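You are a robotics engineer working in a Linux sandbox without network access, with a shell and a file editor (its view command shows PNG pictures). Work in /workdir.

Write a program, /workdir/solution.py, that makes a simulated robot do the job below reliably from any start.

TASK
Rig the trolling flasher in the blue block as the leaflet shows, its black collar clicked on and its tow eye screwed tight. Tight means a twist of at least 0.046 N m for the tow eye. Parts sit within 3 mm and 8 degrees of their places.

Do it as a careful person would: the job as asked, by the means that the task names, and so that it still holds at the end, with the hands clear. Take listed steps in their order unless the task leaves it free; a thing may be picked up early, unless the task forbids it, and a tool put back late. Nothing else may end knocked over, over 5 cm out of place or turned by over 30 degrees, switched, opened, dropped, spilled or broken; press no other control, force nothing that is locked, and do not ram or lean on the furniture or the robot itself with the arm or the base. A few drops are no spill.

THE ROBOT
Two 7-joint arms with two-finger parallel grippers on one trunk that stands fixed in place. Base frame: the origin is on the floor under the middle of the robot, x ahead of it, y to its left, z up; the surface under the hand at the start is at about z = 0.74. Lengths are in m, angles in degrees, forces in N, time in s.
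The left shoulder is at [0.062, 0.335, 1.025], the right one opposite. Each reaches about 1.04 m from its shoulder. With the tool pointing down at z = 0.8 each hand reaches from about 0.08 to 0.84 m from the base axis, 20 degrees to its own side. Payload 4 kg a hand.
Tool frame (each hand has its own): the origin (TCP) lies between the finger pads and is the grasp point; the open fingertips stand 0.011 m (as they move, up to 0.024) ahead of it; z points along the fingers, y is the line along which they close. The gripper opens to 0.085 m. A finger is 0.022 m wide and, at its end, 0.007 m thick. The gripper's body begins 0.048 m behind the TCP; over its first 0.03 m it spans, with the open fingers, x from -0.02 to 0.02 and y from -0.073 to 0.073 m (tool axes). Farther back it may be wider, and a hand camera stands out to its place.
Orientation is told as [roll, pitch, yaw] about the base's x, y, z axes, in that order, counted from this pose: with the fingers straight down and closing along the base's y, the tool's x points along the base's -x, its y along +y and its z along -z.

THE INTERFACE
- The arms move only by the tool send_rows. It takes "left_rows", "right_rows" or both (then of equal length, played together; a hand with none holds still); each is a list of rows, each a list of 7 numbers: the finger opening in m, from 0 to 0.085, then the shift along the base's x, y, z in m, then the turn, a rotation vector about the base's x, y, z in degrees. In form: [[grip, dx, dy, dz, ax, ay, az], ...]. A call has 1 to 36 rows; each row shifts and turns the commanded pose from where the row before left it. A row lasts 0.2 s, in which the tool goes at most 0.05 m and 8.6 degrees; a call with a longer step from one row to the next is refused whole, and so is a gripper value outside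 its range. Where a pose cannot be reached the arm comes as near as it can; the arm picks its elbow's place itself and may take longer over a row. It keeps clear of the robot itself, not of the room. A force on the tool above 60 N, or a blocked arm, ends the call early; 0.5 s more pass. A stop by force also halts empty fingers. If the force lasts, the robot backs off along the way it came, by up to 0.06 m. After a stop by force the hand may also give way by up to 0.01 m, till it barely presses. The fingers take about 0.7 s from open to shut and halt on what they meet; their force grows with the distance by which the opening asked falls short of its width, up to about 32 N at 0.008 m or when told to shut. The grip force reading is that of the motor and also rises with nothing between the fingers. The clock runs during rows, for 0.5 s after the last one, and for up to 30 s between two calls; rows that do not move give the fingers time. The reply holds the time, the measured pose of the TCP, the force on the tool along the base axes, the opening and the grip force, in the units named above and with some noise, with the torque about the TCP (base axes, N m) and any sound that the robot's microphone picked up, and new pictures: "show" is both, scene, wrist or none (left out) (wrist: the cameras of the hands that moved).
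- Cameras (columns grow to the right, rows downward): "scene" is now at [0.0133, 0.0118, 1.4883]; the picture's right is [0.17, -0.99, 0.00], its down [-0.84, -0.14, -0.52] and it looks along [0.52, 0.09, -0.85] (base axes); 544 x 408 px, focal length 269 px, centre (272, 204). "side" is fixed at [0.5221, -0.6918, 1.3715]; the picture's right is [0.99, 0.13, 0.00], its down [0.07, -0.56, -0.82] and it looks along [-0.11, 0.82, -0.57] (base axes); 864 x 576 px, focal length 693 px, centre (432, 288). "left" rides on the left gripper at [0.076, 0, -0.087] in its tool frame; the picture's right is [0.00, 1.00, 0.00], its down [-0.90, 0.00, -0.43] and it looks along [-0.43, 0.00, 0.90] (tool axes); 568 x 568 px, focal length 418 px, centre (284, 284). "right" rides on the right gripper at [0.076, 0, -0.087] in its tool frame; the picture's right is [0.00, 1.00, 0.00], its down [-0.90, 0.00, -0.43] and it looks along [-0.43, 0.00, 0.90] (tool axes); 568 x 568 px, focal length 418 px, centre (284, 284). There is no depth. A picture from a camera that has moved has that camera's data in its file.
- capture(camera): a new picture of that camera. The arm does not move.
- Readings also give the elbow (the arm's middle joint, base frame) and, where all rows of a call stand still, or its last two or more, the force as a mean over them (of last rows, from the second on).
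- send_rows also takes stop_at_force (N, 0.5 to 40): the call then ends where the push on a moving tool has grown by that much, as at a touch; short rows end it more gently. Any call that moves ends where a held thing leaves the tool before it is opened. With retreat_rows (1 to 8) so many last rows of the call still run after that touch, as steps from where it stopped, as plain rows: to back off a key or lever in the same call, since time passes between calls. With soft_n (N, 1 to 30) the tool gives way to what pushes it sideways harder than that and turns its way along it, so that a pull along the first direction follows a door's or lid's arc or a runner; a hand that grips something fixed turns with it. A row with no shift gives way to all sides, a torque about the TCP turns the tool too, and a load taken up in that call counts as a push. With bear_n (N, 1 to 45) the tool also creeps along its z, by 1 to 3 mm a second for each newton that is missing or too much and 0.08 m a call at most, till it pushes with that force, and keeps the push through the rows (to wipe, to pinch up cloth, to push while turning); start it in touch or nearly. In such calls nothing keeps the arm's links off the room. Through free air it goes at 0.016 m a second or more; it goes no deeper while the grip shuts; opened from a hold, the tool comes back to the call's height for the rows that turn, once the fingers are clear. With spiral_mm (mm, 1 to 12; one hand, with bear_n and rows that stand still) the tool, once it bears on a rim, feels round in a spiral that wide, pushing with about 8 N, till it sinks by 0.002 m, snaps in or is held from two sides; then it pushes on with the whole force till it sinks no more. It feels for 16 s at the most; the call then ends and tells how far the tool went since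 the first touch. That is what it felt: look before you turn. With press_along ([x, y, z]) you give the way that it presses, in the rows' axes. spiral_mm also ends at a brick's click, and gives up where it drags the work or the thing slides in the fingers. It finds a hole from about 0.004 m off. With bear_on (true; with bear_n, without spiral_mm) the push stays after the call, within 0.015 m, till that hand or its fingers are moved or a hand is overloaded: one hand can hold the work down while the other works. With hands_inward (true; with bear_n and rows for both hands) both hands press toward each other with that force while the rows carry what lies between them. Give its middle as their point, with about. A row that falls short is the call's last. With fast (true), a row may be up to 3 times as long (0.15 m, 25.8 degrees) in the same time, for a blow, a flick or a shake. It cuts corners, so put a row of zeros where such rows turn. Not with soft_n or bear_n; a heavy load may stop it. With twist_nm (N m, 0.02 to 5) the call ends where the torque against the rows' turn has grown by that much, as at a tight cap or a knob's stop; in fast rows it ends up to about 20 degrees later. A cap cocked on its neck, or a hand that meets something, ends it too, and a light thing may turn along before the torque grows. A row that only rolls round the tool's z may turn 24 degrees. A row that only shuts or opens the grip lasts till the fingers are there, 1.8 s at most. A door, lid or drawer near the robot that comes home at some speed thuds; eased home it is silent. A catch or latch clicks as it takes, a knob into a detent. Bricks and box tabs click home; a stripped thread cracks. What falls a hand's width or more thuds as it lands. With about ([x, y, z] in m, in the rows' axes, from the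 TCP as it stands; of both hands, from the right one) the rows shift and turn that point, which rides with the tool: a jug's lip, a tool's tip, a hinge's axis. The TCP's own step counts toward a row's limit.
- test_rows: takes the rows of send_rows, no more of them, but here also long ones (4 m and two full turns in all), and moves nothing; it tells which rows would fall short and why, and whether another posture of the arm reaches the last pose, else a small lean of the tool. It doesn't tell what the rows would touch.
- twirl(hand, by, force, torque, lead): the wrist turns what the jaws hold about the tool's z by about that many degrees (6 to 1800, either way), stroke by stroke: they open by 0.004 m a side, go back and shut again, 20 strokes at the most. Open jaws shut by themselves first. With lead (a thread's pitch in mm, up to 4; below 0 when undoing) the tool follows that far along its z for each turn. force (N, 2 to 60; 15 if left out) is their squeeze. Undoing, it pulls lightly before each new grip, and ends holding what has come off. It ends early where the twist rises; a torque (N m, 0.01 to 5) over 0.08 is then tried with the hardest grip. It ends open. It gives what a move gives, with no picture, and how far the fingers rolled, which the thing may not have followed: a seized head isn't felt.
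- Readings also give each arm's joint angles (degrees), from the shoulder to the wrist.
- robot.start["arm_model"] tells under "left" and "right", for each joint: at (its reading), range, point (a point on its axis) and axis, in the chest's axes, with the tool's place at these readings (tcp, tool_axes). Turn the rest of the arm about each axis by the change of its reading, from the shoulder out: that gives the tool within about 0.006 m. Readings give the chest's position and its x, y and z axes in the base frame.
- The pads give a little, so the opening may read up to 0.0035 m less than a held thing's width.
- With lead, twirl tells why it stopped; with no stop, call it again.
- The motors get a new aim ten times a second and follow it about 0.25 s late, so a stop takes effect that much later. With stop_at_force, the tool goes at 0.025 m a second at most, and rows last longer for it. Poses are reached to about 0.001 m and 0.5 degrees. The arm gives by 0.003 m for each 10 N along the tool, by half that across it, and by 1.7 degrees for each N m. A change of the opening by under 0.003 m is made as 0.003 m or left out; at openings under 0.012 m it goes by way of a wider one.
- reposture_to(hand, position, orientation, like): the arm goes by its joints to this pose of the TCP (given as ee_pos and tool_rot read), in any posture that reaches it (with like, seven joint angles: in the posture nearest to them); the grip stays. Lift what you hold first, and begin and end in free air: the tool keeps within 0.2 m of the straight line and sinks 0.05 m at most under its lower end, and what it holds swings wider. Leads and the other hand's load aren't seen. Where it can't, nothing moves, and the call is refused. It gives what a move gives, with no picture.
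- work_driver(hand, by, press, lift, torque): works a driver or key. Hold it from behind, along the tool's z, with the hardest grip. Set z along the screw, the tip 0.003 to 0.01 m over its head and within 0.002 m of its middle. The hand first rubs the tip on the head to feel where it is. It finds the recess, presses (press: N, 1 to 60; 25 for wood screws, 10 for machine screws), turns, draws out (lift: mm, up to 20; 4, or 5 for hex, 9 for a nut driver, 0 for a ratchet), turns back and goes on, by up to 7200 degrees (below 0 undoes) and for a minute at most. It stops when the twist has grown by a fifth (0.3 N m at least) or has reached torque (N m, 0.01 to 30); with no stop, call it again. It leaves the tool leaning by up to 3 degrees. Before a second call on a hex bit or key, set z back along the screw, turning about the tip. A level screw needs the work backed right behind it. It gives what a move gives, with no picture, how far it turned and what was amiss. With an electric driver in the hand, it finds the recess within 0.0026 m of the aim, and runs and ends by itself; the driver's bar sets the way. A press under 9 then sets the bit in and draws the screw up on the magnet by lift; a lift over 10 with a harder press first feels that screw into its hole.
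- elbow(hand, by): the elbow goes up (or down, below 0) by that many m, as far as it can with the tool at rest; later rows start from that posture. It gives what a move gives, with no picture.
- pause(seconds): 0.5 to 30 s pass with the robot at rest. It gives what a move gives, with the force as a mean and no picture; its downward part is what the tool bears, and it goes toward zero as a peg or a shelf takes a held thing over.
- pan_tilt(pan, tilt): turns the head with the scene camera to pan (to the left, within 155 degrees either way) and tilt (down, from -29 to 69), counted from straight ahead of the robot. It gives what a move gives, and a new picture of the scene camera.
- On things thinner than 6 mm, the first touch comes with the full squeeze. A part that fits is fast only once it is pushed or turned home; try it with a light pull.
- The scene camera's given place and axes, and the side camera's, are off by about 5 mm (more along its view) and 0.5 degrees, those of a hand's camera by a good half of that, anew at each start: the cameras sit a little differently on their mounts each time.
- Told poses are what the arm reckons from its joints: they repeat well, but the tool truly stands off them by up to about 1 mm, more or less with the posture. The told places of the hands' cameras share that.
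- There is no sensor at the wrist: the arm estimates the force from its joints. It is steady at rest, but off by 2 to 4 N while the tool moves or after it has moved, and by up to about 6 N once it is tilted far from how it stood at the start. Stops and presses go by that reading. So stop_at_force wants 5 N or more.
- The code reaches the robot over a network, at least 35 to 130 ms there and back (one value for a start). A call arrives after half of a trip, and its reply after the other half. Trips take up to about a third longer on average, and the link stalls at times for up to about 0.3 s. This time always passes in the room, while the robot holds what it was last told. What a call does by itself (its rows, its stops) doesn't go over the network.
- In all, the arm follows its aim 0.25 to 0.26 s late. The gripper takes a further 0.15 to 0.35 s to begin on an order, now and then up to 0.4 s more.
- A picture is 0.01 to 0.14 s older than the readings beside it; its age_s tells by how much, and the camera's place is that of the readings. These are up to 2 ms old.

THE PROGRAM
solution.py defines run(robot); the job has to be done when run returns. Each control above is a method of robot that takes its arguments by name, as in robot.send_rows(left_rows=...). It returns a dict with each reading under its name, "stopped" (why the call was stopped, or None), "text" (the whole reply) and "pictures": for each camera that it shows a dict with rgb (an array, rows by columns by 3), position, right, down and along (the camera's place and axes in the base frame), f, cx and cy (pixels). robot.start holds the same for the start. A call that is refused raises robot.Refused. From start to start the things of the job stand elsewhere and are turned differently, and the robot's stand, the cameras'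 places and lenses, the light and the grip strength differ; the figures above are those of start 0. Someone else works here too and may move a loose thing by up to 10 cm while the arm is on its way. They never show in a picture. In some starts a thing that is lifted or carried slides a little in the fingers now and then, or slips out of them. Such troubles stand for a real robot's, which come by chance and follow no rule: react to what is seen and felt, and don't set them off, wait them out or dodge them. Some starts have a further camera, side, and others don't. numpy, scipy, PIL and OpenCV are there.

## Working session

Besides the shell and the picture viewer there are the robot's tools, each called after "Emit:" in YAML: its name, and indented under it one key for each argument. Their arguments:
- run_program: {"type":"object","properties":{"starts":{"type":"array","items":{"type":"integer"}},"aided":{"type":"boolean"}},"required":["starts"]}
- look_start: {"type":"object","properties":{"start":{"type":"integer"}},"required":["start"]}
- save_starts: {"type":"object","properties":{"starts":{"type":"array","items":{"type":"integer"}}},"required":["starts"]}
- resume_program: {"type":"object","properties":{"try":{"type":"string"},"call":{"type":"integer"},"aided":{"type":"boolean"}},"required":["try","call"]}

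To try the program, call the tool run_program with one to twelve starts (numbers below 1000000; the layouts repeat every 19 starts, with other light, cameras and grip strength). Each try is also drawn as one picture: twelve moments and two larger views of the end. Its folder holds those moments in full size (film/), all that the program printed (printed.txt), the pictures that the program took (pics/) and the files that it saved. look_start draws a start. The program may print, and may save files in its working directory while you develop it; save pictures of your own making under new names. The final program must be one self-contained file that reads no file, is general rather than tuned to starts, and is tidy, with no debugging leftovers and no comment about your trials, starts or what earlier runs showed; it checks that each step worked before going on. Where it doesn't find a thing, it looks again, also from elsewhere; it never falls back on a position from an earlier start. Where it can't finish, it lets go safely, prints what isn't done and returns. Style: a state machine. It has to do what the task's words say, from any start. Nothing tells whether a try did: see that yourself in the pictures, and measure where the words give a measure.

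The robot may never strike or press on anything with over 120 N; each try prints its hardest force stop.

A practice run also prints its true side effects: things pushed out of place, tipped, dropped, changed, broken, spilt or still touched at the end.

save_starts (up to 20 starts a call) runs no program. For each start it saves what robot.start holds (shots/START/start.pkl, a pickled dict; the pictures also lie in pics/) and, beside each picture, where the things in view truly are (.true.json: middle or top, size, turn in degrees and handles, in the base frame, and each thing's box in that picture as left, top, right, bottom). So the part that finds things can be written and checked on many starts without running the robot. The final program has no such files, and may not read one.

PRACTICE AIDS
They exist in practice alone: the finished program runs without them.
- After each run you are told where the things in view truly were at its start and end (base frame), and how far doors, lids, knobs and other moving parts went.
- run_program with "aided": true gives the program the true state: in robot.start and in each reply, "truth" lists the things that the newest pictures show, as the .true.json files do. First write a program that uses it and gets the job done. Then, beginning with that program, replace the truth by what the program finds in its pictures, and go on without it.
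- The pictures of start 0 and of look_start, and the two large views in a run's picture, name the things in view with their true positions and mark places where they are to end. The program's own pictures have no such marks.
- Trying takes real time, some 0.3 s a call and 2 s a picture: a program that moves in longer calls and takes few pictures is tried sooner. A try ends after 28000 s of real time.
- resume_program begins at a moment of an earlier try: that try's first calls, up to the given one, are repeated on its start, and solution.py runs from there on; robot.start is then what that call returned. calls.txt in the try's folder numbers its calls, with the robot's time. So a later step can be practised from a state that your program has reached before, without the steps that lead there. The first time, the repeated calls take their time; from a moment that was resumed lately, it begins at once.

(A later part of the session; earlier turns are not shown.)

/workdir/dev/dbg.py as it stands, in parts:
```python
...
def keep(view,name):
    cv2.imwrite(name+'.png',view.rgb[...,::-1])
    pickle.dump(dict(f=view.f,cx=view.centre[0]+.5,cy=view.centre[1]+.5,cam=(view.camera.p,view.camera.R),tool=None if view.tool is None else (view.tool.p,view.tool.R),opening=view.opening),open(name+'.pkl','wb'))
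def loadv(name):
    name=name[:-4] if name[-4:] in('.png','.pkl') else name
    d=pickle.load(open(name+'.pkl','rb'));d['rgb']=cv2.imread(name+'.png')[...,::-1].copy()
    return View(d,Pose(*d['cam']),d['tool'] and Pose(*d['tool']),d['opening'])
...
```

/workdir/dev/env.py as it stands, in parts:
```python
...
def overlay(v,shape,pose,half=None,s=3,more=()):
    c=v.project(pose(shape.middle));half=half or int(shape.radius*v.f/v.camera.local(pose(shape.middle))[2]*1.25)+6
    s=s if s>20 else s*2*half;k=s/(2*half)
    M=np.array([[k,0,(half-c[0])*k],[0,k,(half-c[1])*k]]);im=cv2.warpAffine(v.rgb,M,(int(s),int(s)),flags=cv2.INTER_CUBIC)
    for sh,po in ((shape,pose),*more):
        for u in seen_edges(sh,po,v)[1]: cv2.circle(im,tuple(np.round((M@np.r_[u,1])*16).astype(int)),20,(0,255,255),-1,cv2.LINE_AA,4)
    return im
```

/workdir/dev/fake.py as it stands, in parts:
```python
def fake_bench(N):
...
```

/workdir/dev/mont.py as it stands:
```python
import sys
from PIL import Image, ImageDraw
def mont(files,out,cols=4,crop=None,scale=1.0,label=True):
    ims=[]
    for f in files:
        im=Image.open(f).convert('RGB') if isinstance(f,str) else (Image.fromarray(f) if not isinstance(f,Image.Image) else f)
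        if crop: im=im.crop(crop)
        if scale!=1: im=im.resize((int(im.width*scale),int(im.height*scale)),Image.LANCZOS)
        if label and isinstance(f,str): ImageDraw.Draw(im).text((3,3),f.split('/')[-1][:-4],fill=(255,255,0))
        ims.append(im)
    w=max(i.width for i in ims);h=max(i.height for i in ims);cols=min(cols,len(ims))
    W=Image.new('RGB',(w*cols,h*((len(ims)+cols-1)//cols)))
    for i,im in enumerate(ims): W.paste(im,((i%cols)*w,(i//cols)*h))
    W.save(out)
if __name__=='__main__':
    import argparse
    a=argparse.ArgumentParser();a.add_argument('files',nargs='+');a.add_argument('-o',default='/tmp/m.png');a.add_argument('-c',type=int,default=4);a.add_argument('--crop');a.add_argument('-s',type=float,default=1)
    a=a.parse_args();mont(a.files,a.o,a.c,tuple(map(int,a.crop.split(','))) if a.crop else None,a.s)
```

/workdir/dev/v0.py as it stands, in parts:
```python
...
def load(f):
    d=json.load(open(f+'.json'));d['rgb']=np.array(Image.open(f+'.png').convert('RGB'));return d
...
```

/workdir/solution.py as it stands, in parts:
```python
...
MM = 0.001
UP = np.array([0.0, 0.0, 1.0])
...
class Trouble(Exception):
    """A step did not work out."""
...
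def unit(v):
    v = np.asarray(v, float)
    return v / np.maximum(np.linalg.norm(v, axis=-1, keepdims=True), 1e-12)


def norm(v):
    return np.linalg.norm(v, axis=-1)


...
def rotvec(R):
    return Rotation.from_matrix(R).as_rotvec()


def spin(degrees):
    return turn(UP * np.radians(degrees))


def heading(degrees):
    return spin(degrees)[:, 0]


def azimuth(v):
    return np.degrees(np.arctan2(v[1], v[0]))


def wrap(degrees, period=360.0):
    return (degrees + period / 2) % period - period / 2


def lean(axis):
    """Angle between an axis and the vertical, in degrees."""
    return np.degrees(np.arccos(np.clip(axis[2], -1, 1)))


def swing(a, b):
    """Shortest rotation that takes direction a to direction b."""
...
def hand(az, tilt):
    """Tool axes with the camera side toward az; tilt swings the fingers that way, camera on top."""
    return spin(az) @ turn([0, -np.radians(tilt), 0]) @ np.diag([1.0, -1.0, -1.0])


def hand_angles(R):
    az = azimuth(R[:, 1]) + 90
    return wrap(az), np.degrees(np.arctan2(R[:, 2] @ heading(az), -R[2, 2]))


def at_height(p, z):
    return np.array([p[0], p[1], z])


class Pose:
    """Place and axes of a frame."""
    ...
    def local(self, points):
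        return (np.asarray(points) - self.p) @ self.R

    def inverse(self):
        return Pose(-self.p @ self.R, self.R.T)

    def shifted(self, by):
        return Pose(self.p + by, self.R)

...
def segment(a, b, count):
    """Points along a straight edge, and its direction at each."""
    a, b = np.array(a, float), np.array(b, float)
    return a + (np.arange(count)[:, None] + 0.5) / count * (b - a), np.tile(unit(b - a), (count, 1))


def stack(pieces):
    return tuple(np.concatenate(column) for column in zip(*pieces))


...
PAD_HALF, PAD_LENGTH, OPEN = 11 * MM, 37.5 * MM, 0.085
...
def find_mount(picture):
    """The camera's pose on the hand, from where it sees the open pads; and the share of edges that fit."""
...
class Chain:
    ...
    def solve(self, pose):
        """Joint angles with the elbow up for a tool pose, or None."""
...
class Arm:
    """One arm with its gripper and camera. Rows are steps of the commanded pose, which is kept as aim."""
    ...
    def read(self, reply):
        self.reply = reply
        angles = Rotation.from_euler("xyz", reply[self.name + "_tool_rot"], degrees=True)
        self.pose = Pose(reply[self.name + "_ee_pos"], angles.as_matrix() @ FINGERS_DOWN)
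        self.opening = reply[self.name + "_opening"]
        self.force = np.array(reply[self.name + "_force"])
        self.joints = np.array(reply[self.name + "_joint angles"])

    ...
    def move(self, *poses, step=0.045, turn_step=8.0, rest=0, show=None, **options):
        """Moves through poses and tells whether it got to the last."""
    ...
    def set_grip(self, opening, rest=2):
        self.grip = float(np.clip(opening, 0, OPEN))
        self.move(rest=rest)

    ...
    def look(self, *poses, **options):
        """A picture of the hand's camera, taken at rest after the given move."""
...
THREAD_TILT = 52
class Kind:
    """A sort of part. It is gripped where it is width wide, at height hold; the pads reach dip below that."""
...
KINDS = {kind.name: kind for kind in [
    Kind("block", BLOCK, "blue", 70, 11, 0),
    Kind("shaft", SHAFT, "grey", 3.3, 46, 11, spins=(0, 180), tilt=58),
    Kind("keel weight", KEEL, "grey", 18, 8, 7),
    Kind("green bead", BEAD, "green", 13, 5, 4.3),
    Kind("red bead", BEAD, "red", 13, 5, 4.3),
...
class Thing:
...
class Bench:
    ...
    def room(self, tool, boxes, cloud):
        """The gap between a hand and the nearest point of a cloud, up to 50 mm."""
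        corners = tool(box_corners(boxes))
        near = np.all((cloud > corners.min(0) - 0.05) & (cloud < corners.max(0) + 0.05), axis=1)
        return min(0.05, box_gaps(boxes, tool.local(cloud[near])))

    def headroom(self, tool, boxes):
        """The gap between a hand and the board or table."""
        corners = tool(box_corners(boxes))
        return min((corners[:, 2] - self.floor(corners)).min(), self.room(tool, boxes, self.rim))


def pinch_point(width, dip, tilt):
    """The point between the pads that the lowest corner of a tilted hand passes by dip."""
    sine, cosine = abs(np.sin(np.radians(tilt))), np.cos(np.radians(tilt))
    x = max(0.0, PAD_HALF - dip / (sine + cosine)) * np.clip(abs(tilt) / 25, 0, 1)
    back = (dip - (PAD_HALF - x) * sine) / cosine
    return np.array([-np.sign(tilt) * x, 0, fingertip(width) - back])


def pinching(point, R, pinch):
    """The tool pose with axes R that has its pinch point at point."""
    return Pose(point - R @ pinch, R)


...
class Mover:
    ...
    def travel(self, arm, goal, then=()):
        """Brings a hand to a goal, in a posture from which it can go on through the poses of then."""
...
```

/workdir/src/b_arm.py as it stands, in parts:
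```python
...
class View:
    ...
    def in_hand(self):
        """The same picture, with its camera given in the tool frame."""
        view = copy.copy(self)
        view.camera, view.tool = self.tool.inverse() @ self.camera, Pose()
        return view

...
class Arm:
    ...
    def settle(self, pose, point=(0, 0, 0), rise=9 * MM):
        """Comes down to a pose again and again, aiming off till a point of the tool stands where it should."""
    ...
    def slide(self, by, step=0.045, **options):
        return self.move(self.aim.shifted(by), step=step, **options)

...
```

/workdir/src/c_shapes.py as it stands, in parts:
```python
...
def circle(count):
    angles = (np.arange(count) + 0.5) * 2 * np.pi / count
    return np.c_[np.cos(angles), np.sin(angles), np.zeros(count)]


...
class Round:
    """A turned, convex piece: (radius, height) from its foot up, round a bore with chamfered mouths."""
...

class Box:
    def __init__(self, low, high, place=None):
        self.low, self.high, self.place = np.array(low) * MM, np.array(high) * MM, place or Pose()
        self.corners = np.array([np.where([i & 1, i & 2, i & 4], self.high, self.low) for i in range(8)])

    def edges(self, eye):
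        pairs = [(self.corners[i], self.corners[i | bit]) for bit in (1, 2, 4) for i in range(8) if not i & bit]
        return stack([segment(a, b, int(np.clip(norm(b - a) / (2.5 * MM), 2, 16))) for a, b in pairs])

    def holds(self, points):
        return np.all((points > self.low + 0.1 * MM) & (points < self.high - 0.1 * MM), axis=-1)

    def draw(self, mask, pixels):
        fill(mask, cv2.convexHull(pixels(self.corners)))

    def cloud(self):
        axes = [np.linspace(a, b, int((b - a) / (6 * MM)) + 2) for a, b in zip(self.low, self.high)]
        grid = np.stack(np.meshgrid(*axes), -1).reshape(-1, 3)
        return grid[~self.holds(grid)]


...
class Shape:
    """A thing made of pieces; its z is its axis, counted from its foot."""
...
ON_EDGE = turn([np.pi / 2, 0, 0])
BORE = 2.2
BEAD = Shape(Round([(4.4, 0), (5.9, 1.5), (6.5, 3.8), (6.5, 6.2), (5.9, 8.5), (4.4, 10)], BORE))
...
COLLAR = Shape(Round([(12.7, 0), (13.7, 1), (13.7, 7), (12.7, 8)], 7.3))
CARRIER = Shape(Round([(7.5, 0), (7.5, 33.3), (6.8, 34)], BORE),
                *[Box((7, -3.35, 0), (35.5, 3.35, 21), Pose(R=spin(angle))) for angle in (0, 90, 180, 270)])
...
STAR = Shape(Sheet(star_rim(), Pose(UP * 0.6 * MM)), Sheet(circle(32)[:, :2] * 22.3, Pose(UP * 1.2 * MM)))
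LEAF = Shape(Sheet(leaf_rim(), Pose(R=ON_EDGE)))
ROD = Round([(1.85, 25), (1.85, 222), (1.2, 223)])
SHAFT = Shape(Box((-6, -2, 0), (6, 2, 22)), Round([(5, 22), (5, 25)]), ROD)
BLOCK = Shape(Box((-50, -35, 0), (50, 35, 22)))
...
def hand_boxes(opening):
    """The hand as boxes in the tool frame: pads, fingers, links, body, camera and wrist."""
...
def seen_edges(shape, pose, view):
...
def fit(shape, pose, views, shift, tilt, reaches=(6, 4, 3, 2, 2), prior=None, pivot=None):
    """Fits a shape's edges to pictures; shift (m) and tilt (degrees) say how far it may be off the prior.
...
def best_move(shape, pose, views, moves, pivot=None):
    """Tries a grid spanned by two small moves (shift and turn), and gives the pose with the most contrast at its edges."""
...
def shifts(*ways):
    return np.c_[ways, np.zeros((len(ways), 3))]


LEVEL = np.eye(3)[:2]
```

```bash
cd /workdir
python3 - <<'E'
s=open('/workdir/src/c_shapes.py').read()
s=s.replace('''class Box:''','''class Rod(Round):
    """A stretch of the shaft; only its two sides count as edges."""

    def __init__(self, low, high):
        super().__init__([(1.95, low), (1.95, high)])

    def edges(self, eye):
        side, count = unit(np.cross(UP, eye)) * self.r[0], int(np.clip((self.z[1] - self.z[0]) / (2 * MM), 8, 50))
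        return stack([segment(way + UP * self.z[0], way + UP * self.z[1], count) for way in (side, -side)])


class Box:''')
s=s.replace('''ROD = Round([(1.85, 25), (1.85, 222), (1.2, 223)])
SHAFT = Shape(Box((-6, -2, 0), (6, 2, 22)), Round([(5, 22), (5, 25)]), ROD)''','''SHAFT = Shape(Box((-5.7, -2, 0), (5.7, 2, 22)), Round([(5, 22), (5, 25)]), Rod(25, 223))''')
open('/workdir/src/c_shapes.py','w').write(s)
E
cat > src/g_job.py <<'E'


# ---------------------------------------------------------------- the job

ORDER = ["shaft", "keel weight", "green bead", "star bush", "disc star", "collar", "red bead", "leaf carrier", "core tube",
         "leaf", "leaf", "leaf", "leaf", "leaf hood", "red bead", "nose cone", "green bead", "tow eye"]
TAB_DEPTH = 18.5 * MM
SLOT_RADIUS = 22 * MM


class Grasp:
    """A way to take a thing: the arm, the hand's axes in the thing's frame, and the point between the pads."""

    def __init__(self, arm, axes, pinch):
        self.arm, self.axes, self.pinch = arm, axes, pinch

    def on(self, thing, pose=None):
        pose = pose or thing.pose
        return pinching(pose(UP * thing.kind.hold), pose.R @ self.axes, self.pinch)


class Rigger(Mover):
    """The job as a state machine: each state does one thing, checks it, and returns the next state."""

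    def __init__(self, robot):
        super().__init__(robot)
        self.rig = []
        self.part = self.grasp = self.arm = None
        self.block = self.shaft = None

    # ------------------------------------------------------------ choosing and taking

    def next_part(self):
        if len(self.rig) == len(ORDER):
            return None
        kind = KINDS[ORDER[len(self.rig)]]
        loose = [thing for thing in self.bench.things if thing.kind is kind and not thing.rigged]
        self.part = min(loose, key=lambda thing: lean(thing.pose.axis))
        return self.approach

    def ease(self, arm, pose):
        """How awkward a pose is for an arm."""
        wrist = pose.p - 0.31 * pose.axis - arm.chain.shoulder
        askew = abs(wrap(hand_angles(pose.R)[0] - azimuth(wrist)))
        return max(0, askew - 40) / 25 + max(0, norm(wrist) - 0.62) / 0.02 + max(0, 0.36 - norm(wrist)) / 0.02

    def reaches(self, arm, *poses):
        return all(arm.chain.solve(pose) is not None for pose in poses)

    def choose_grasp(self):
        part, kind = self.part, self.part.kind
        cloud, boxes = self.bench.cloud(part), hand_boxes(kind.width + 0.012)
        options = []
        for angle in kind.spins:
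            axes = hand(angle, kind.tilt)
            tilt = hand_angles(part.pose.R @ axes)[1] if kind.shape is SHAFT else kind.tilt
            for arm in self.arms:
                grasp = Grasp(arm, axes, pinch_point(kind.width, kind.dip, tilt))
                pose = grasp.on(part)
                gap = min(self.bench.room(pose.shifted(UP * z), boxes, cloud) for z in (0, 0.015, 0.03, 0.05))
                if gap > 1.5 * MM and self.bench.headroom(pose, boxes) > -0.5 * MM:
                    options.append((self.ease(arm, pose) + (arm is not self.arm) + max(0, 0.014 - gap) / 0.002, grasp))
        for _, grasp in sorted(options, key=lambda option: option[0]):
            pose = grasp.on(part)
            if self.reaches(grasp.arm, pose, pose.shifted(UP * 0.08)):
                return grasp
        raise Trouble("no way to take the %s" % kind.name)

    def approach(self):
        """Goes over the part and measures it closely."""
        part, kind = self.part, self.part.kind
        self.grasp = self.choose_grasp()
        self.arm = arm = self.grasp.arm
        pose = self.grasp.on(part)
        arm.grip = min(OPEN, kind.width + 0.04)
        above = max(0.02, part.shape.height - kind.hold + 0.006 if lean(part.pose.axis) < 45 else 0.025)
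        side = 0.035 * pose.R[:, 1]
        self.travel(arm, pose.shifted(UP * (above + 0.03) + side), [pose])
        views = [arm.look(), arm.look(pose.shifted(UP * (above + 0.015) - side * 0.6))]
        prior = part.pose
        found = best_move(part.shape, prior, views, shifts(*LEVEL * 0.006))
        tilt = [1, 3, 1] if kind.shape is SHAFT else [1, 1, 4]
        part.pose, share = fit(part.shape, found, views, [0.003, 0.003, 0.001], tilt, pivot=UP * kind.hold)
        note("located", part, prior, share, views)
        return self.take

    def take(self):
        arm, part, kind = self.arm, self.part, self.part.kind
        pose = self.grasp.on(part)
        arm.grip = min(OPEN, kind.width + 0.012)
        arm.move(Pose(at_height(pose.p, arm.aim.p[2]), pose.R), pose.shifted(UP * 0.012), step=0.015)
        arm.settle(pose, self.grasp.pinch, rise=6 * MM)
        arm.set_grip(0.0, rest=3)
        log(arm, "shut", pose)
        if not -0.004 < arm.opening - kind.width < 0.003:
            raise Trouble("the %s is not between the fingers" % kind.name)
        arm.load, arm.held = part, arm.pose.inverse() @ part.pose
        view = arm.look(arm.aim.shifted(UP * 0.01), arm.aim.shifted(UP * 0.045), step=0.012)
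        self.check_hold([view])
        return {"shaft": self.stand_shaft, "leaf": self.slot_leaf, "tow eye": self.screw_eye}.get(kind.name, self.thread)

    def check_hold(self, views):
        """Measures how the part sits between the fingers."""
        arm, part = self.arm, self.part
        hold = UP * part.kind.hold
        views = [view.in_hand() for view in views]
        prior = arm.held.shifted([0, -arm.held(hold)[1], 0])
        if part.shape is SHAFT:
            arm.held = prior
            return
        arm.held, share = fit(part.shape, prior, views, [0.001, 0.0003, 0.001], [1, 3, 1], reaches=(5, 3, 2, 2), pivot=hold)
        note("held", Thing(part.kind, arm.held), prior, share, views)

    def let_go(self, pose):
        """Opens the fingers on the part where it now stands."""
        arm, part = self.arm, self.part
        arm.set_grip(min(OPEN, part.kind.width + 0.011), rest=3)
        arm.load, part.pose = None, pose

    # ------------------------------------------------------------ the shaft

    def stand_shaft(self):
        arm, block = self.arm, self.block
        mouth = block.pose @ Pose(UP * BLOCK.height)
        options = [mouth @ Pose(R=spin(angle)) @ arm.held.inverse() for angle in (0, 180)]
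        goal = min(options, key=lambda pose: self.ease(arm, pose))
        self.travel(arm, goal.shifted(UP * 0.025), [goal.shifted(-UP * TAB_DEPTH)])
        view = arm.look(goal.shifted(UP * 0.012), step=0.01)
        prior = block.pose
        block.pose, share = fit(BLOCK, best_move(BLOCK, prior, [view], shifts(*LEVEL * 0.004)), [view], [0.003, 0.003, 0.0005], [0.1, 0.1, 2])
        note("block", block, prior, share, [view])
        goal = block.pose @ prior.inverse() @ goal
        arm.settle(goal.shifted(UP * 0.004), arm.held.p)
        log(arm, "settled", goal)
        arm.slide(-UP * (TAB_DEPTH + 0.008), step=0.0015, stop_at_force=8)
        log(arm, "in", goal)
        seat = block.pose @ Pose(UP * (BLOCK.height - TAB_DEPTH))
        self.let_go(seat)
        self.shaft = self.part
        return self.draw_back

    def measure_shaft(self, views):
        """Measures the shaft's lean from the sides of its bare upper stretch."""
        bare = Shape(Rod(max(self.stack_height() / MM + 1, 150), SHAFT.height / MM - 0.5))
        upright = Pose(self.shaft.pose.p, self.block.pose.R)
        pivot = UP * TAB_DEPTH / 2
        found = best_move(bare, upright, views, np.c_[np.zeros((2, 3)), LEVEL * np.radians(2.6)], pivot)
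        pose, share = fit(bare, found, views, 0.0001, [1.5, 1.5, 0.01], reaches=(2, 2), pivot=pivot)
        note("shaft", Thing(Kind("rod", bare, "", 0, 223, 0), pose), upright, share, views)
        self.shaft.pose = Pose(upright.p, pose.R)

    def stack_height(self):
        """Where on the shaft the next part comes to rest."""
        return 25 * MM + sum(thing.kind.rise for thing in self.rig[1:])

    # ------------------------------------------------------------ parts that go on the shaft

    def on_shaft(self, height, az):
        """The tool pose that has the held part's foot at a height on the shaft, with the camera side toward az."""
        held, shaft = self.arm.held, self.shaft.pose
        R = swing(hand(az, THREAD_TILT) @ held.axis, shaft.axis) @ hand(az, THREAD_TILT)
        return pinching(shaft(UP * height), R, held.p)

    def choose_side(self):
        arm, seat = self.arm, self.stack_height()
        cloud, boxes = self.bench.cloud(self.part, *self.rig), hand_boxes(self.part.kind.width + 0.012)
        sides = np.arange(-180, 180, 10.0)
        if self.part.shape in (STAR, CARRIER):
            twist = (self.on_shaft(seat, 0) @ arm.held).yaw
            sides = self.block.pose.yaw - twist + np.arange(0, 360, 90)
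        options = []
        for az in sides:
            low, high = self.on_shaft(seat, az), self.on_shaft(SHAFT.height + 0.03, az)
            back = -0.06 * heading(az)
            gap = min(self.bench.room(pose, boxes, cloud) for pose in (low, low.shifted(back + UP * 0.02)))
            if gap > 3 * MM:
                cost = self.ease(arm, low) + self.ease(arm, high.shifted(back)) + max(0, 0.02 - gap) / 0.003
                options.append((cost, az, (low, high, high.shifted(back))))
        for _, az, poses in sorted(options, key=lambda option: option[0]):
            if self.reaches(arm, *poses):
                return az
        raise Trouble("no way to the shaft")

    def thread(self):
        arm, part, kind = self.arm, self.part, self.part.kind
        az, top, seat = self.choose_side(), SHAFT.height, self.stack_height()
        back = max(0.045, norm(part.shape.corners[:, :2]).max() + 0.02)
        looks = [self.on_shaft(top + 0.012, az).shifted(-back * heading(az) + way * heading(az + 90)) for way in (0.045, -0.045)]
        self.travel(arm, looks[0], [looks[1], self.on_shaft(top, az), self.on_shaft(seat, az)])
        views = [arm.look(), arm.look(looks[1])]
        self.measure_shaft(views)
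        self.check_hold(views)
        arm.move(self.on_shaft(top + 0.014, az), step=0.02)
        arm.settle(self.on_shaft(top + 0.004, az), arm.held.p)
        log(arm, "settled", self.on_shaft(top + 0.004, az))
        down = -self.shaft.pose.axis
        entry = min(0.014, top - seat - 0.001)
        arm.slide(down * (0.004 + entry), step=0.0015, stop_at_force=8)
        log(arm, "entered", self.on_shaft(top - entry, az))
        note("entered", Thing(kind, arm.pose @ arm.held), None, 0, [arm.look()])
        if top - entry - seat > 0.016:
            arm.slide(down * (top - entry - seat - 0.015), step=0.005, stop_at_force=10)
        log(arm, "near seat", self.on_shaft(seat, az))
        height = self.shaft.pose.local(arm.pose(arm.held.p))[2]
        arm.slide(down * (height - seat + 0.006), step=0.0012, stop_at_force=7)
        log(arm, "seat", self.on_shaft(seat, az))
        if part.shape is COLLAR:
            arm.slide(down * 0.015, step=0.0012, stop_at_force=35)
            log(arm, "pressed", self.on_shaft(seat, az))
        self.let_go(Pose(self.shaft.pose(UP * seat), (arm.pose @ arm.held).R))
        return self.draw_back

    def draw_back(self):
        arm, part = self.arm, self.part
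        away = -heading(hand_angles(arm.aim.R)[0])
        lifted = arm.aim.shifted(UP * 0.015)
        arm.move(lifted, step=0.008)
        view = arm.look(lifted.shifted(0.06 * away + UP * 0.01), step=0.02)
        prior = part.pose
        found, share = fit(part.shape, prior, [view], [0.0005, 0.0005, 0.002], [1, 1, 4])
        note("rigged", Thing(part.kind, found), prior, share, [view])
        part.rigged = True
        self.rig.append(part)
        return self.next_part

    def slot_leaf(self):
        return None

    def screw_eye(self):
        return None
E
cat >> dev/dbg.py <<'E'
_n=[0]
def note(tag,thing,prior,share,views):
    _n[0]+=1;k=thing.kind;h=UP*k.hold
    d='' if prior is None else 'd %s rot %s'%(np.round((thing.pose(h)-prior(h))/MM,1),np.round(np.degrees(rotvec(thing.pose.R@prior.R.T)),1))
    print('#%03d'%_n[0],tag,k.name,np.round(thing.pose(h),4),'lean %.1f yaw %.1f'%(lean(thing.pose.axis),thing.pose.yaw),d,'share %.2f'%share)
    for i,v in enumerate(views):
        name='v%03d%s_%s_%s'%(_n[0],'abcdef'[i],tag.replace(' ',''),k.name.replace(' ',''))
        keep(v,name);pickle.dump((k.name,thing.pose.p,thing.pose.R,None if prior is None else (prior.p,prior.R)),open(name+'.fit','wb'))
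def log(a,tag='',tgt=None):
    r=a.reply;n=a.name
    print('   ',tag,n[0],'t',r['t'],np.round(a.pose.p,4),np.round(hand_angles(a.pose.R)).astype(int),'F',r[n+'_force'],'o',r[n+'_opening'],'elb %.2f'%r[n+'_elbow'][2],'' if tgt is None else np.round((a.pose.p-tgt.p)*1000,1),r['stopped'] or '',extra(r))
def extra(r):
    return ' | '.join(l for l in r['text'].splitlines() if not l.startswith(('t:','left_','right_','chest','head pan','stopped')) and 'joints allow' not in l)
class Counted:
    def __init__(s,robot,n=0): s._r=robot;s.n=n;s.start=robot.start;s.Refused=robot.Refused
    def __getattr__(s,k):
        f=getattr(s._r,k)
        def g(**kw):
            s.n+=1
            if k in('reposture_to','elbow'): print('    [%s %s]'%(k,kw['hand']))
            r=f(**kw)
            if k=='test_rows' and 'would fall short' in r['text']: print('    [test]',r['text'][:200])
            return r
        return g
def _flat(o):
    return o
import io
class _P(pickle.Pickler):
    def persistent_id(s,o):
        if isinstance(o,Counted): return ('robot',)
        if isinstance(o,Kind) and o.name in KINDS: return ('kind',o.name)
        if isinstance(o,Shape):
            for k,v in globals().items():
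                if v is o: return ('g',k)
        if isinstance(o,type) and globals().get(o.__name__) is o: return ('g',o.__name__)
def save_state(job,state):
    job._state=state.__name__;job._n=_n[0]
    _P(open('ck_%04d.st'%job.robot.n,'wb')).dump(job)
    print('== ck',job.robot.n,state.__name__,len(job.rig),job.part and job.part.kind.name)
def load_state(path,robot):
    class U(pickle.Unpickler):
        def persistent_load(s,i): return robot if i[0]=='robot' else KINDS[i[1]] if i[0]=='kind' else globals()[i[1]]
    job=U(open(path,'rb')).load();_n[0]=job._n
    return job,getattr(job,job._state)
E
cat > dev/drive.py <<'E'

def run(robot):
    robot=Counted(robot)
    if RESUME:
        robot.n=int(RESUME[-7:-3]);job,state=load_state(RESUME,robot)
    else:
        job=Rigger(robot);job.bench=fake_bench(FAKE)
        for a in job.arms: a.mount,q=find_mount(robot.start['pictures'][a.name])
        job.block=[t for t in job.bench.things if t.kind.name=='block'][0]
        state=job.next_part
    try:
        while state and len(job.rig)<UNTIL:
            state=state()
            if state: save_state(job,state)
    except Trouble as e:
        print('TROUBLE',e)
E
cat > mk.sh <<'E'
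#!/bin/bash
# usage: mk.sh [UNTIL] [RESUME file] [FAKE]
cd /workdir
(cat src/*.py dev/dbg.py dev/fake.py; echo "UNTIL=${1:-99};RESUME='${2:+/workdir/$2}';FAKE=${3:-0}"; cat ${DRIVE:-dev/drive.py}) > solution.py
python3 -c "exec(open('/workdir/solution.py').read())"
E
chmod +x mk.sh; ./mk.sh 4
```

```text
(no output)
```

Emit:
run_program:
  starts: [0]
  aided: true

```text
start 0: the program ran to its end; ended at 223 s after 102 calls; force stops 0; side effects: none; picture: runs/009_start0/film.png
truly, at the start (base frame, m): keel weight middle [0.462, 0.298, 0.766], turned -41.0 degrees; green rig bead middle [0.575, 0.446, 0.746], turned -15.0 degrees; star bush middle [0.433, 0.359, 0.767], turned -77.0 degrees; disc star middle [0.54, 0.35, 0.779], turned -90.0 degrees; red rig bead middle [0.397, 0.446, 0.746], turned -178.0 degrees; leaf carrier middle [0.536, 0.213, 0.775], turned -64.0 degrees; core tube middle [0.575, -0.065, 0.783], turned -90.0 degrees; rotor leaf middle [0.561, -0.125, 0.804], turned 0.0 degrees; rotor leaf middle [0.561, -0.17, 0.804], turned 0.0 degrees; rotor leaf middle [0.561, -0.215, 0.804], turned 0.0 degrees; rotor leaf middle [0.561, -0.26, 0.804], turned 0.0 degrees; leaf hood middle [0.34, 0.059, 0.767], turned -125.0 degrees; red rig bead middle [0.416, -0.028, 0.763], turned 78.0 degrees; nose cone middle [0.39, -0.16, 0.766], turned -90.0 degrees; green rig bead middle [0.619, -0.07, 0.763], turned 88.0 degrees; flasher shaft middle [0.45, 0.074, 0.772], turned 0.0 degrees
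truly, at the end (base frame, m): keel weight middle [0.525, 0.06, 0.795], turned -44.0 degrees; star bush middle [0.525, 0.06, 0.822], turned -59.0 degrees; disc star middle [0.54, 0.35, 0.779], turned -90.0 degrees; leaf carrier middle [0.536, 0.213, 0.775], turned -64.0 degrees; core tube middle [0.575, -0.065, 0.783], turned -84.0 degrees; rotor leaf middle [0.561, -0.125, 0.804], turned 0.0 degrees; rotor leaf middle [0.561, -0.17, 0.804], turned 0.0 degrees; rotor leaf middle [0.561, -0.215, 0.804], turned 0.0 degrees; rotor leaf middle [0.561, -0.26, 0.804], turned 0.0 degrees; leaf hood middle [0.34, 0.059, 0.767], turned -125.0 degrees; red rig bead middle [0.416, -0.028, 0.763], turned 78.0 degrees; nose cone middle [0.39, -0.16, 0.766], turned -90.0 degrees; green rig bead middle [0.525, 0.06, 0.808], turned -180.0 degrees; flasher shaft middle [0.525, 0.06, 0.873], turned -90.0 degrees; star collar middle [0.361, 0.366, 0.762], turned -118.0 degrees; tow eye middle [0.603, -0.163, 0.764], turned -115.0 degrees
] rot [ 0.2 -0.3 -0. ] share 0.91
#013 held green bead [-0.0072  0.      0.02  ] lean 128.5 yaw -179.9 d [ 0.5  0.  -0.6] rot [-0.  -0.4 -0. ] share 0.88
    settled l t 146.9 [0.5127 0.0593 1.0116] [ 0 52] F [-1.3, -0.6, -0.2] o 0.0132 elb 1.43 [0.1 0.1 0.1]  
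    entered l t 150.1 [0.5125 0.059  0.993 ] [ 0 52] F [-0.2, -0.8, 0.7] o 0.0132 elb 1.42 [-0.2 -0.2 -0.5]  
#014 entered green bead [0.5237 0.0589 0.975 ] lean 0.4 yaw -179.8  share 0.00
    near seat l t 157.9 [0.5127 0.0591 0.8413] [ 0 52] F [-0.5, -0.4, 0.9] o 0.0132 elb 1.34 [-0.9 -0.8 15.8]  
    seat l t 162.2 [0.5131 0.0592 0.8269] [ 0 52] F [0.0, -0.8, 1.5] o 0.0132 elb 1.33 [-0.5 -0.7  1.4] stopped in row 19 (left hand): the force on the tool changed by as much as was asked; the commanded pose now lies on the row's line, as far along as the tool got 
== ck 74 draw_back 2 green bead
#015 rigged green bead [0.5246 0.0597 0.8066] lean 0.7 yaw -179.8 d [-0.2 -0.2 -0.9] rot [-0.2 -0.2 -0. ] share 0.64
== ck 76 next_part 3 green bead
== ck 76 approach 3 star bush
#016 located star bush [0.4324 0.3585 0.7622] lean 0.5 yaw -77.0 d [-0.6 -0.5 -0.3] rot [ 0.2 -0.5  0. ] share 0.72
== ck 82 take 3 star bush
    shut r t 188.4 [0.4238 0.3506 0.7812] [43 52] F [2.2, 0.8, 4.7] o 0.026 elb 1.23 [-0.   0.  -0.5]  
#017 held star bush [-0.0077 -0.0001  0.021 ] lean 128.5 yaw 110.0 d [ 0.2 -0.1  0.2] rot [0.2 0.2 0.3] share 0.77
== ck 87 thread 3 star bush
#018 shaft rod [0.5215 0.0596 0.9845] lean 0.9 yaw 90.3 d [-3.5 -0.4 -0. ] rot [ 0.1 -0.9 -0. ] share 0.95
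#019 held star bush [-0.0077 -0.      0.0211] lean 128.5 yaw 109.9 d [-0.1 -0.   0.1] rot [-0.1  0.  -0.1] share 0.76
    settled r t 203.6 [0.5153 0.0493 1.012 ] [60 52] F [3.3, 0.2, 3.3] o 0.026 elb 1.39 [ 0.2 -0.1 -0. ]  
    entered r t 206.8 [0.5151 0.049  0.9935] [60 52] F [2.7, -2.0, 3.9] o 0.026 elb 1.38 [-0.3 -0.5 -0.5]  
#020 entered star bush [0.5212 0.0592 0.9744] lean 0.8 yaw -60.0  share 0.00
    near seat r t 214.2 [0.5182 0.0498 0.8516] [60 52] F [2.1, -1.3, 2.7] o 0.026 elb 1.24 [ 0.3  0.  15.6]  
    seat r t 218.3 [0.5188 0.0499 0.8363] [60 52] F [1.9, -0.9, 3.8] o 0.026 elb 1.22 [0.9 0.1 0.3] stopped in row 18 (right hand): the force on the tool changed by as much as was asked; the commanded pose now lies on the row's line, as far along as the tool got 
== ck 100 draw_back 3 star bush
#021 rigged star bush [0.5245 0.0595 0.8181] lean 1.5 yaw -59.9 d [ 0.4 -0.4  1.1] rot [ 0.3 -0.3  0. ] share 0.78
== ck 102 next_part 4 star bush
```

```bash
cd /workdir; head -42 runs/009_start0/printed.txt | cut -c1-200; cat > dev/show.py <<'E'
"""show.py RUN glob... : overlays of noted fits"""
exec(open('/workdir/dev/env.py').read())
import argparse
a=argparse.ArgumentParser();a.add_argument('run');a.add_argument('pats',nargs='+');a.add_argument('-c',type=int,default=6);a.add_argument('-s',type=int,default=300);a.add_argument('-f',action='store_true');a.add_argument('-z',type=float,default=1)
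a=a.parse_args();d=glob.glob('/workdir/runs/%s_*'%a.run.zfill(3))[0]
fs=[f for p in a.pats for f in sorted(glob.glob(d+'/v*%s*.fit'%p))];ims=[]
for f in fs:
    n,p,R,_=pickle.load(open(f,'rb'));v=loadv(f[:-4]);P=Pose(p,R)
    if '_held_' in f: v=v.in_hand()
    sh=Shape(Rod(150,222.5)) if n=='rod' else KINDS[n].shape
    if a.f:
        im=v.rgb.copy()
        for u in seen_edges(sh,P,v)[1]: cv2.circle(im,tuple(np.round(u*16).astype(int)),10,(0,255,255),-1,cv2.LINE_AA,4)
        im=cv2.resize(im,(a.s,a.s),interpolation=cv2.INTER_AREA)
    else:
        if n=='rod': sh.middle=UP*.21;sh.radius=.02
        im=overlay(v,sh,P,s=a.s,half=int(a.z*(min(260,sh.radius*v.f/v.camera.local(P(sh.middle))[2]*1.25)+8)))
    cv2.putText(im,os.path.basename(f)[1:-4],(2,12),0,.42,(255,255,0),1,cv2.LINE_AA);ims.append(im)
mont(ims,'/tmp/m.png',a.c)
E
python3 dev/show.py 9 '' -c 7 -s 260
```

```text
== ck 0 approach 0 shaft
#001 located shaft [0.4497 0.1388 0.7721] lean 89.7 yaw 177.6 d [-0.3 -0.7  0.1] rot [-0.3 -6.6  0.3] share 0.78
== ck 7 take 0 shaft
    shut l t 29.9 [0.448  0.1328 0.7875] [-90 -32] F [-2.9, -0.7, 0.3] o 0.004 elb 1.30 [ 0.  -0.1  0.2]  
== ck 14 stand_shaft 0 shaft
#002 block block [0.525 0.06  0.769] lean 0.0 yaw 90.3 d [-1.  0. -0.] rot [0.  0.  0.3] share 0.91
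    settled l t 44.3 [0.5245 0.0753 0.8361] [-90  58] F [2.7, -1.0, 0.9] o 0.004 elb 1.20 [-0.4 -0.2  4. ]  
    in l t 48.7 [0.5252 0.0756 0.8138] [-90  58] F [1.9, -1.7, 2.0] o 0.004 elb 1.18 [  0.3   0.1 -18.3] stopped in row 18 (left hand): the force on the tool changed by as much as was asked; the comma
== ck 23 draw_back 0 shaft
#003 rigged shaft [0.5256 0.0599 0.8072] lean 0.3 yaw 91.4 d [ 0.6 -0.1 -0.3] rot [-0.1  0.2  1.1] share 0.77
== ck 25 next_part 1 shaft
== ck 25 approach 1 keel weight
#004 located keel weight [0.4615 0.2976 0.7661] lean 0.2 yaw -41.0 d [-0.5 -0.4  0.1] rot [-0.  -0.2 -0. ] share 0.83
== ck 31 take 1 keel weight
    shut r t 74.1 [0.4518 0.2915 0.7829] [34 53] F [2.5, -0.7, 2.9] o 0.0172 elb 1.24 [-0.2  0.3  0.3]  
#005 held keel weight [-0.0065 -0.      0.0192] lean 128.7 yaw 80.7 d [-0.1 -0.  -0.1] rot [-0.   1.1 -0. ] share 0.70
== ck 36 thread 1 keel weight
#006 shaft rod [0.5242 0.06   0.9845] lean 0.2 yaw 90.3 d [-0.9 -0.1 -0. ] rot [ 0.  -0.2 -0. ] share 0.90
#007 held keel weight [-0.0062 -0.      0.0187] lean 130.1 yaw 80.5 d [ 0.3 -0.  -0.5] rot [0.1 1.4 0.1] share 0.74
    settled r t 86.8 [0.5147 0.0547 1.0131] [30 50] F [3.4, 1.0, 2.8] o 0.0172 elb 1.42 [-0.4 -0.1 -0.2]  
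    entered r t 89.8 [0.515  0.0551 0.9953] [30 50] F [2.8, 0.2, 4.5] o 0.0172 elb 1.42 [-0.1  0.3  0. ]  
#008 entered keel weight [0.524  0.0603 0.9786] lean 0.4 yaw -45.1  share 0.00
    near seat r t 98.3 [0.5147 0.0554 0.8253] [30 50] F [2.4, -0.8, 2.5] o 0.0172 elb 1.31 [-1.2  0.5 14. ]  
    seat r t 102.0 [0.5149 0.0551 0.8124] [30 51] F [1.0, -1.1, 4.0] o 0.0172 elb 1.30 [-1.   0.2  1.1] stopped in row 16 (right hand): the force on the tool changed by as much as was asked; the comma
== ck 48 draw_back 1 keel weight
#009 rigged keel weight [0.5244 0.0601 0.7935] lean 0.9 yaw -45.2 d [-0.4  0.1 -1. ] rot [-0.   0.1 -0. ] share 0.69
== ck 50 next_part 2 keel weight
== ck 50 approach 2 green bead
#010 located green bead [ 0.6193 -0.0698  0.7627] lean 0.3 yaw 88.0 d [ 0.3  0.2 -0.3] rot [-0.2  0.2  0. ] share 0.88
== ck 56 take 2 green bead
    shut l t 129.2 [ 0.6197 -0.0583  0.7821] [-92  52] F [0.8, -1.9, 2.7] o 0.0132 elb 1.11 [-0.1 -0.3  0.1]  
#011 held green bead [-0.0077  0.0001  0.0205] lean 128.9 yaw -179.9 d [ 0.5  0.1 -0.5] rot [0.1 0.7 0.2] share 0.86
== ck 62 thread 2 green bead
#012 shaft rod [0.524  0.0592 0.9845] lean 0.4 yaw 90.3 d [-1.1 -0.9 -0. ] rot [ 0.2 -0.3 -0. ] share 0.91
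#013 held green bead [-0.0072  0.      0.02  ] lean 128.5 yaw -179.9 d [ 0.5  0.  -0.6] rot [-0.  -0.4 -0. ] share 0.88
    settled l t 146.9 [0.5127 0.0593 1.0116] [ 0 52] F [-1.3, -0.6, -0.2] o 0.0132 elb 1.43 [0.1 0.1 0.1]  
    entered l t 150.1 [0.5125 0.059  0.993 ] [ 0 52] F [-0.2, -0.8, 0.7] o 0.0132 elb 1.42 [-0.2 -0.2 -0.5]  
#014 entered green bead [0.5237 0.0589 0.975 ] lean 0.4 yaw -179.8  share 0.00
    near seat l t 157.9 [0.5127 0.0591 0.8413] [ 0 52] F [-0.5, -0.4, 0.9] o 0.0132 elb 1.34 [-0.9 -0.8 15.8]  
    seat l t 162.2 [0.5131 0.0592 0.8269] [ 0 52] F [0.0, -0.8, 1.5] o 0.0132 elb 1.33 [-0.5 -0.7  1.4] stopped in row 19 (left hand): the force on the tool changed by as much as was asked; the comman
== ck 74 draw_back 2 green bead
#015 rigged green bead [0.5246 0.0597 0.8066] lean 0.7 yaw -179.8 d [-0.2 -0.2 -0.9] rot [-0.2 -0.2 -0. ] share 0.64
```

View /tmp/m.png

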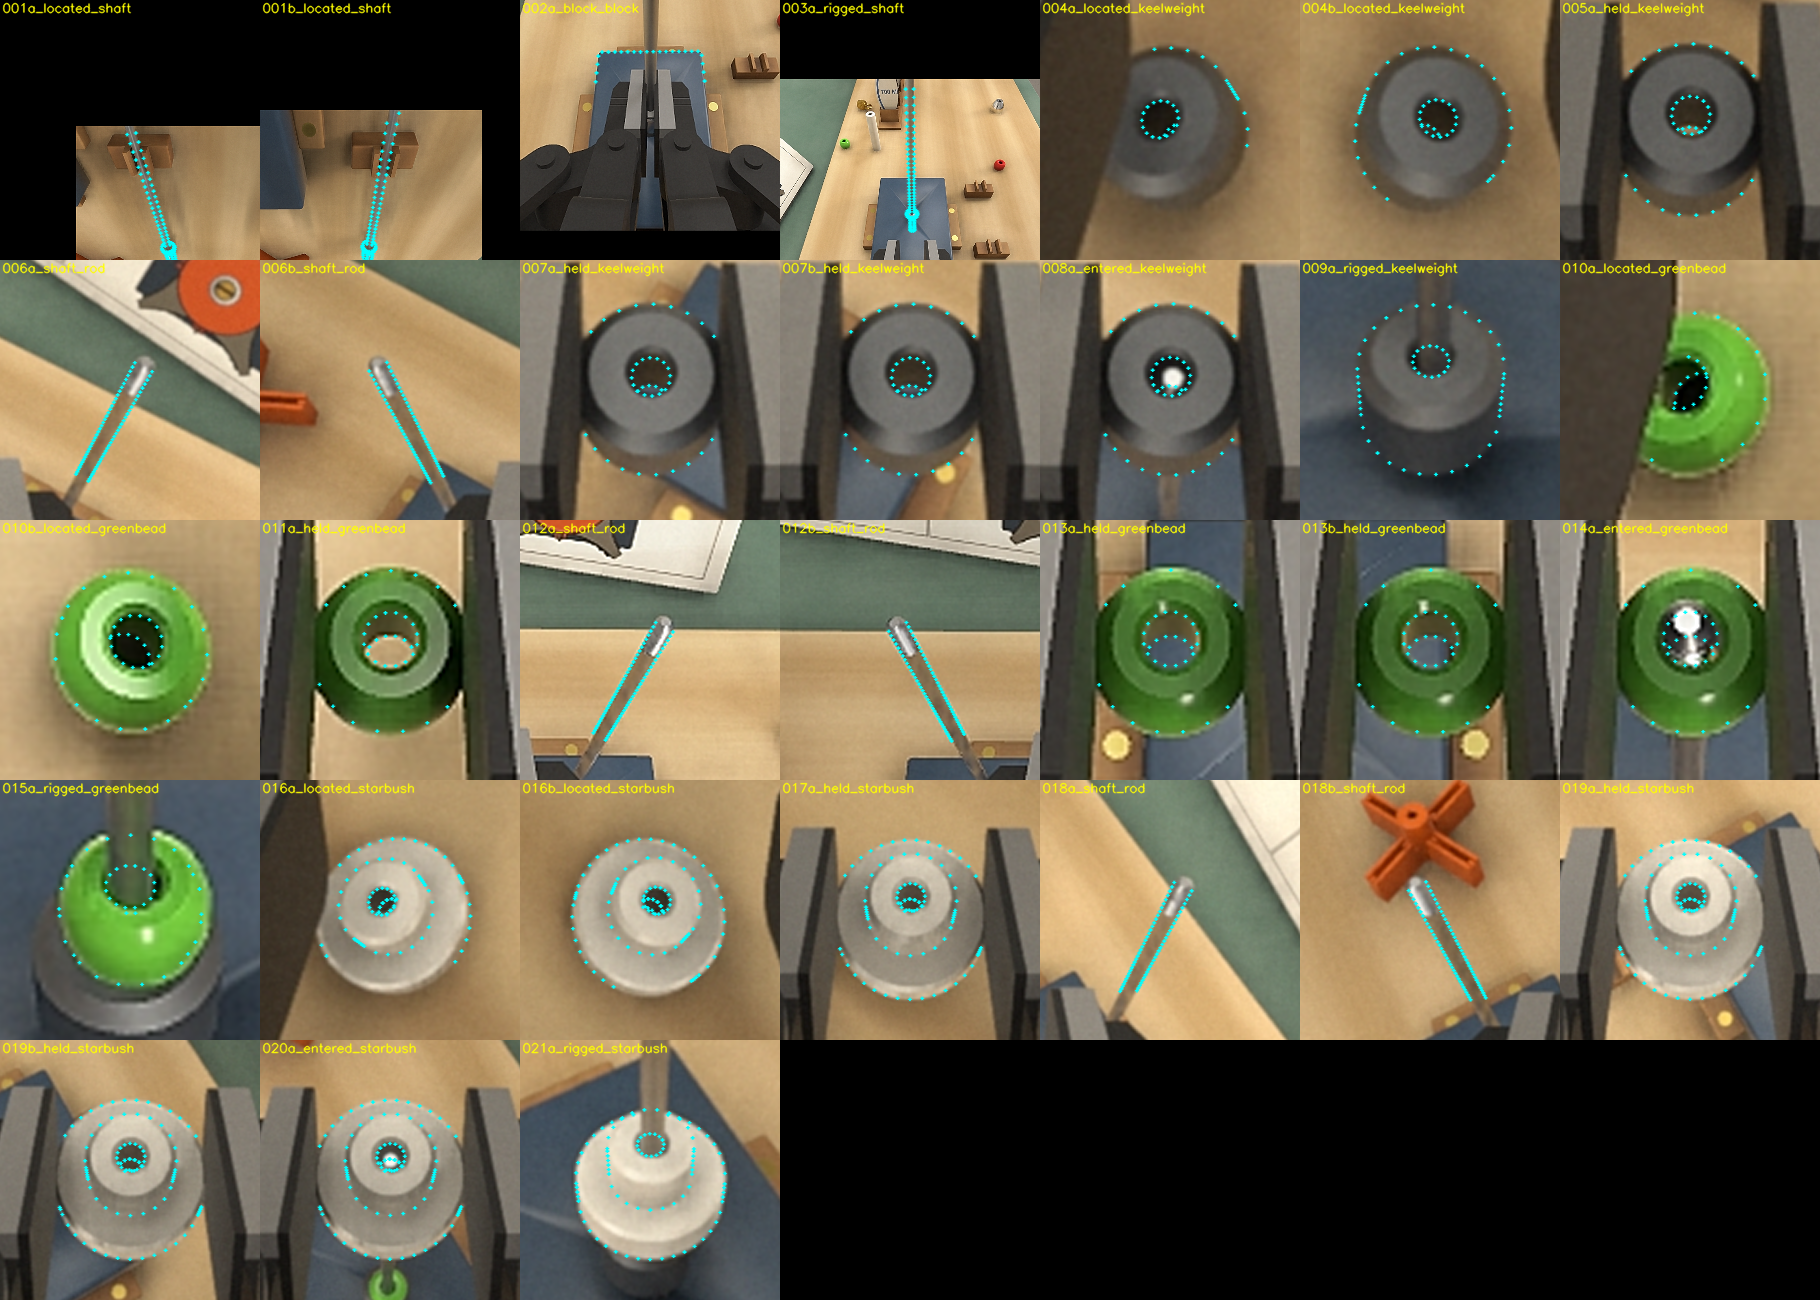

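```bash
cd /workdir && sed -i 's/^BORE = 2.2/BORE = 2.35/' src/c_shapes.py && sed -i "s/r\['stopped'\] or ''/(r['stopped'] or '')[:58]/" dev/dbg.py && ./mk.sh 9 runs/009_start0/ck_0102.st
```

```text
(no output)
```

Emit:
resume_program:
  try: "009_start0"
  call: 102
  aided: true

```text
start 0: the program ran to its end; ended at 513 s after 136 calls; force stops 0; side effects: none; picture: runs/010_start0/film.png
truly, at the start (base frame, m): keel weight middle [0.462, 0.298, 0.766], turned -41.0 degrees; green rig bead middle [0.575, 0.446, 0.746], turned -15.0 degrees; star bush middle [0.433, 0.359, 0.767], turned -77.0 degrees; disc star middle [0.54, 0.35, 0.779], turned -90.0 degrees; red rig bead middle [0.397, 0.446, 0.746], turned -178.0 degrees; leaf carrier middle [0.536, 0.213, 0.775], turned -64.0 degrees; core tube middle [0.575, -0.065, 0.783], turned -90.0 degrees; rotor leaf middle [0.561, -0.125, 0.804], turned 0.0 degrees; rotor leaf middle [0.561, -0.17, 0.804], turned 0.0 degrees; rotor leaf middle [0.561, -0.215, 0.804], turned 0.0 degrees; rotor leaf middle [0.561, -0.26, 0.804], turned 0.0 degrees; leaf hood middle [0.34, 0.059, 0.767], turned -125.0 degrees; red rig bead middle [0.416, -0.028, 0.763], turned 78.0 degrees; nose cone middle [0.39, -0.16, 0.766], turned -90.0 degrees; green rig bead middle [0.619, -0.07, 0.763], turned 88.0 degrees; flasher shaft middle [0.45, 0.074, 0.772], turned 0.0 degrees
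truly, at the end (base frame, m): keel weight middle [0.524, 0.06, 0.795], turned -44.0 degrees; star bush middle [0.523, 0.06, 0.822], turned -60.0 degrees; disc star middle [0.523, 0.06, 0.821], turned 1.0 degrees; leaf carrier middle [0.523, 0.06, 0.857], turned -88.0 degrees; core tube middle [0.521, 0.06, 0.9], turned -29.0 degrees; rotor leaf middle [0.561, -0.125, 0.804], turned 0.0 degrees; rotor leaf middle [0.561, -0.17, 0.804], turned 0.0 degrees; rotor leaf middle [0.561, -0.215, 0.804], turned 0.0 degrees; rotor leaf middle [0.561, -0.26, 0.804], turned 0.0 degrees; leaf hood middle [0.34, 0.059, 0.767], turned -125.0 degrees; red rig bead middle [0.523, 0.06, 0.835], turned 2.0 degrees; nose cone middle [0.39, -0.16, 0.766], turned -90.0 degrees; green rig bead middle [0.524, 0.06, 0.808], turned -180.0 degrees; flasher shaft middle [0.523, 0.06, 0.873], turned -90.0 degrees; star collar middle [0.523, 0.06, 0.826], turned -147.0 degrees; tow eye middle [0.603, -0.163, 0.764], turned -115.0 degrees
8 elb 1.36 [-0.1  0.1 -0.6]  hardest press of base, trunk or arm so far: 63 N | stops so far: 2
#044 entered leaf carrier [0.5184 0.0602 0.9976] lean 0.8 yaw -89.6  share 0.00
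    near seat r t 458.9 [0.509  0.0598 0.9005] [ 1 51] F [2.2, 0.5, 2.6] o 0.0148 elb 1.31 [-1.3 -0.1 14.1]  hardest press of base, trunk or arm so far: 63 N | stops so far: 2
    seat r t 463.4 [0.5098 0.0604 0.8856] [ 1 51] F [2.7, 2.3, 3.7] o 0.0148 elb 1.29 [-0.5  0.5 -0.8] stopped in row 17 (right hand): the force on the tool chan hardest press of base, trunk or arm so far: 63 N | stops so far: 2
== ck 212 draw_back 7 leaf carrier
#045 rigged leaf carrier [0.5225 0.0606 0.8685] lean 1.8 yaw -89.0 d [ 0.1  0.6 -0. ] rot [-0.7  2.8  0.6] share 0.58
== ck 214 next_part 8 leaf carrier
== ck 214 approach 8 core tube
#046 located core tube [ 0.5746 -0.0652  0.7692] lean 0.4 yaw -90.0 d [-0.4 -0.2 -0.4] rot [ 0.2 -0.4 -0. ] share 0.92
== ck 218 take 8 core tube
    shut r t 481.0 [ 0.5633 -0.0655  0.7832] [ 0 52] F [0.7, 1.7, 1.5] o 0.0108 elb 1.22 [ 0.  -0.2 -0.6]  hardest press of base, trunk or arm so far: 63 N | stops so far: 2
#047 held core tube [-0.0046  0.      0.0176] lean 127.4 yaw 90.0 d [-0.5  0.   0.1] rot [ 0.  -0.7  0.1] share 0.90
== ck 223 thread 8 core tube
#048 shaft rod [0.5198 0.0601 0.9844] lean 1.4 yaw 90.3 d [-5.3  0.  -0.1] rot [-0.  -1.4  0. ] share 0.90
#049 held core tube [-0.0049 -0.      0.018 ] lean 127.3 yaw 90.0 d [-0.3 -0.   0.4] rot [ 0.  -0.1  0. ] share 0.90
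    settled r t 496.1 [0.5131 0.0501 1.0148] [60 53] F [1.9, 0.3, 4.0] o 0.0108 elb 1.39 [-0.  -0.2 -0.3]  hardest press of base, trunk or arm so far: 63 N | stops so far: 2
    entered r t 499.1 [0.5136 0.0501 0.9967] [60 53] F [3.5, 0.1, 2.9] o 0.0108 elb 1.37 [ 0.1 -0.2 -0.4]  hardest press of base, trunk or arm so far: 63 N | stops so far: 2
#050 entered core tube [0.5196 0.0599 0.982 ] lean 1.2 yaw -29.9  share 0.00
    near seat r t 504.1 [0.5146 0.0506 0.9152] [60 53] F [2.1, 0.3, 2.8] o 0.0108 elb 1.28 [-1.3  0.4 14.1]  hardest press of base, trunk or arm so far: 63 N | stops so far: 2
    seat r t 508.1 [0.5144 0.0505 0.8993] [60 53] F [3.4, -1.1, 4.8] o 0.0108 elb 1.26 [-1.5  0.3 -1.8] stopped in row 17 (right hand): the force on the tool chan hardest press of base, trunk or arm so far: 63 N | stops so far: 2
== ck 236 draw_back 8 core tube
#051 rigged core tube [0.5213 0.06   0.8859] lean 1.1 yaw -29.9 d [-0.6 -0.1 -0.5] rot [-0.1  0.2 -0. ] share 0.82
== ck 238 next_part 9 core tube
```

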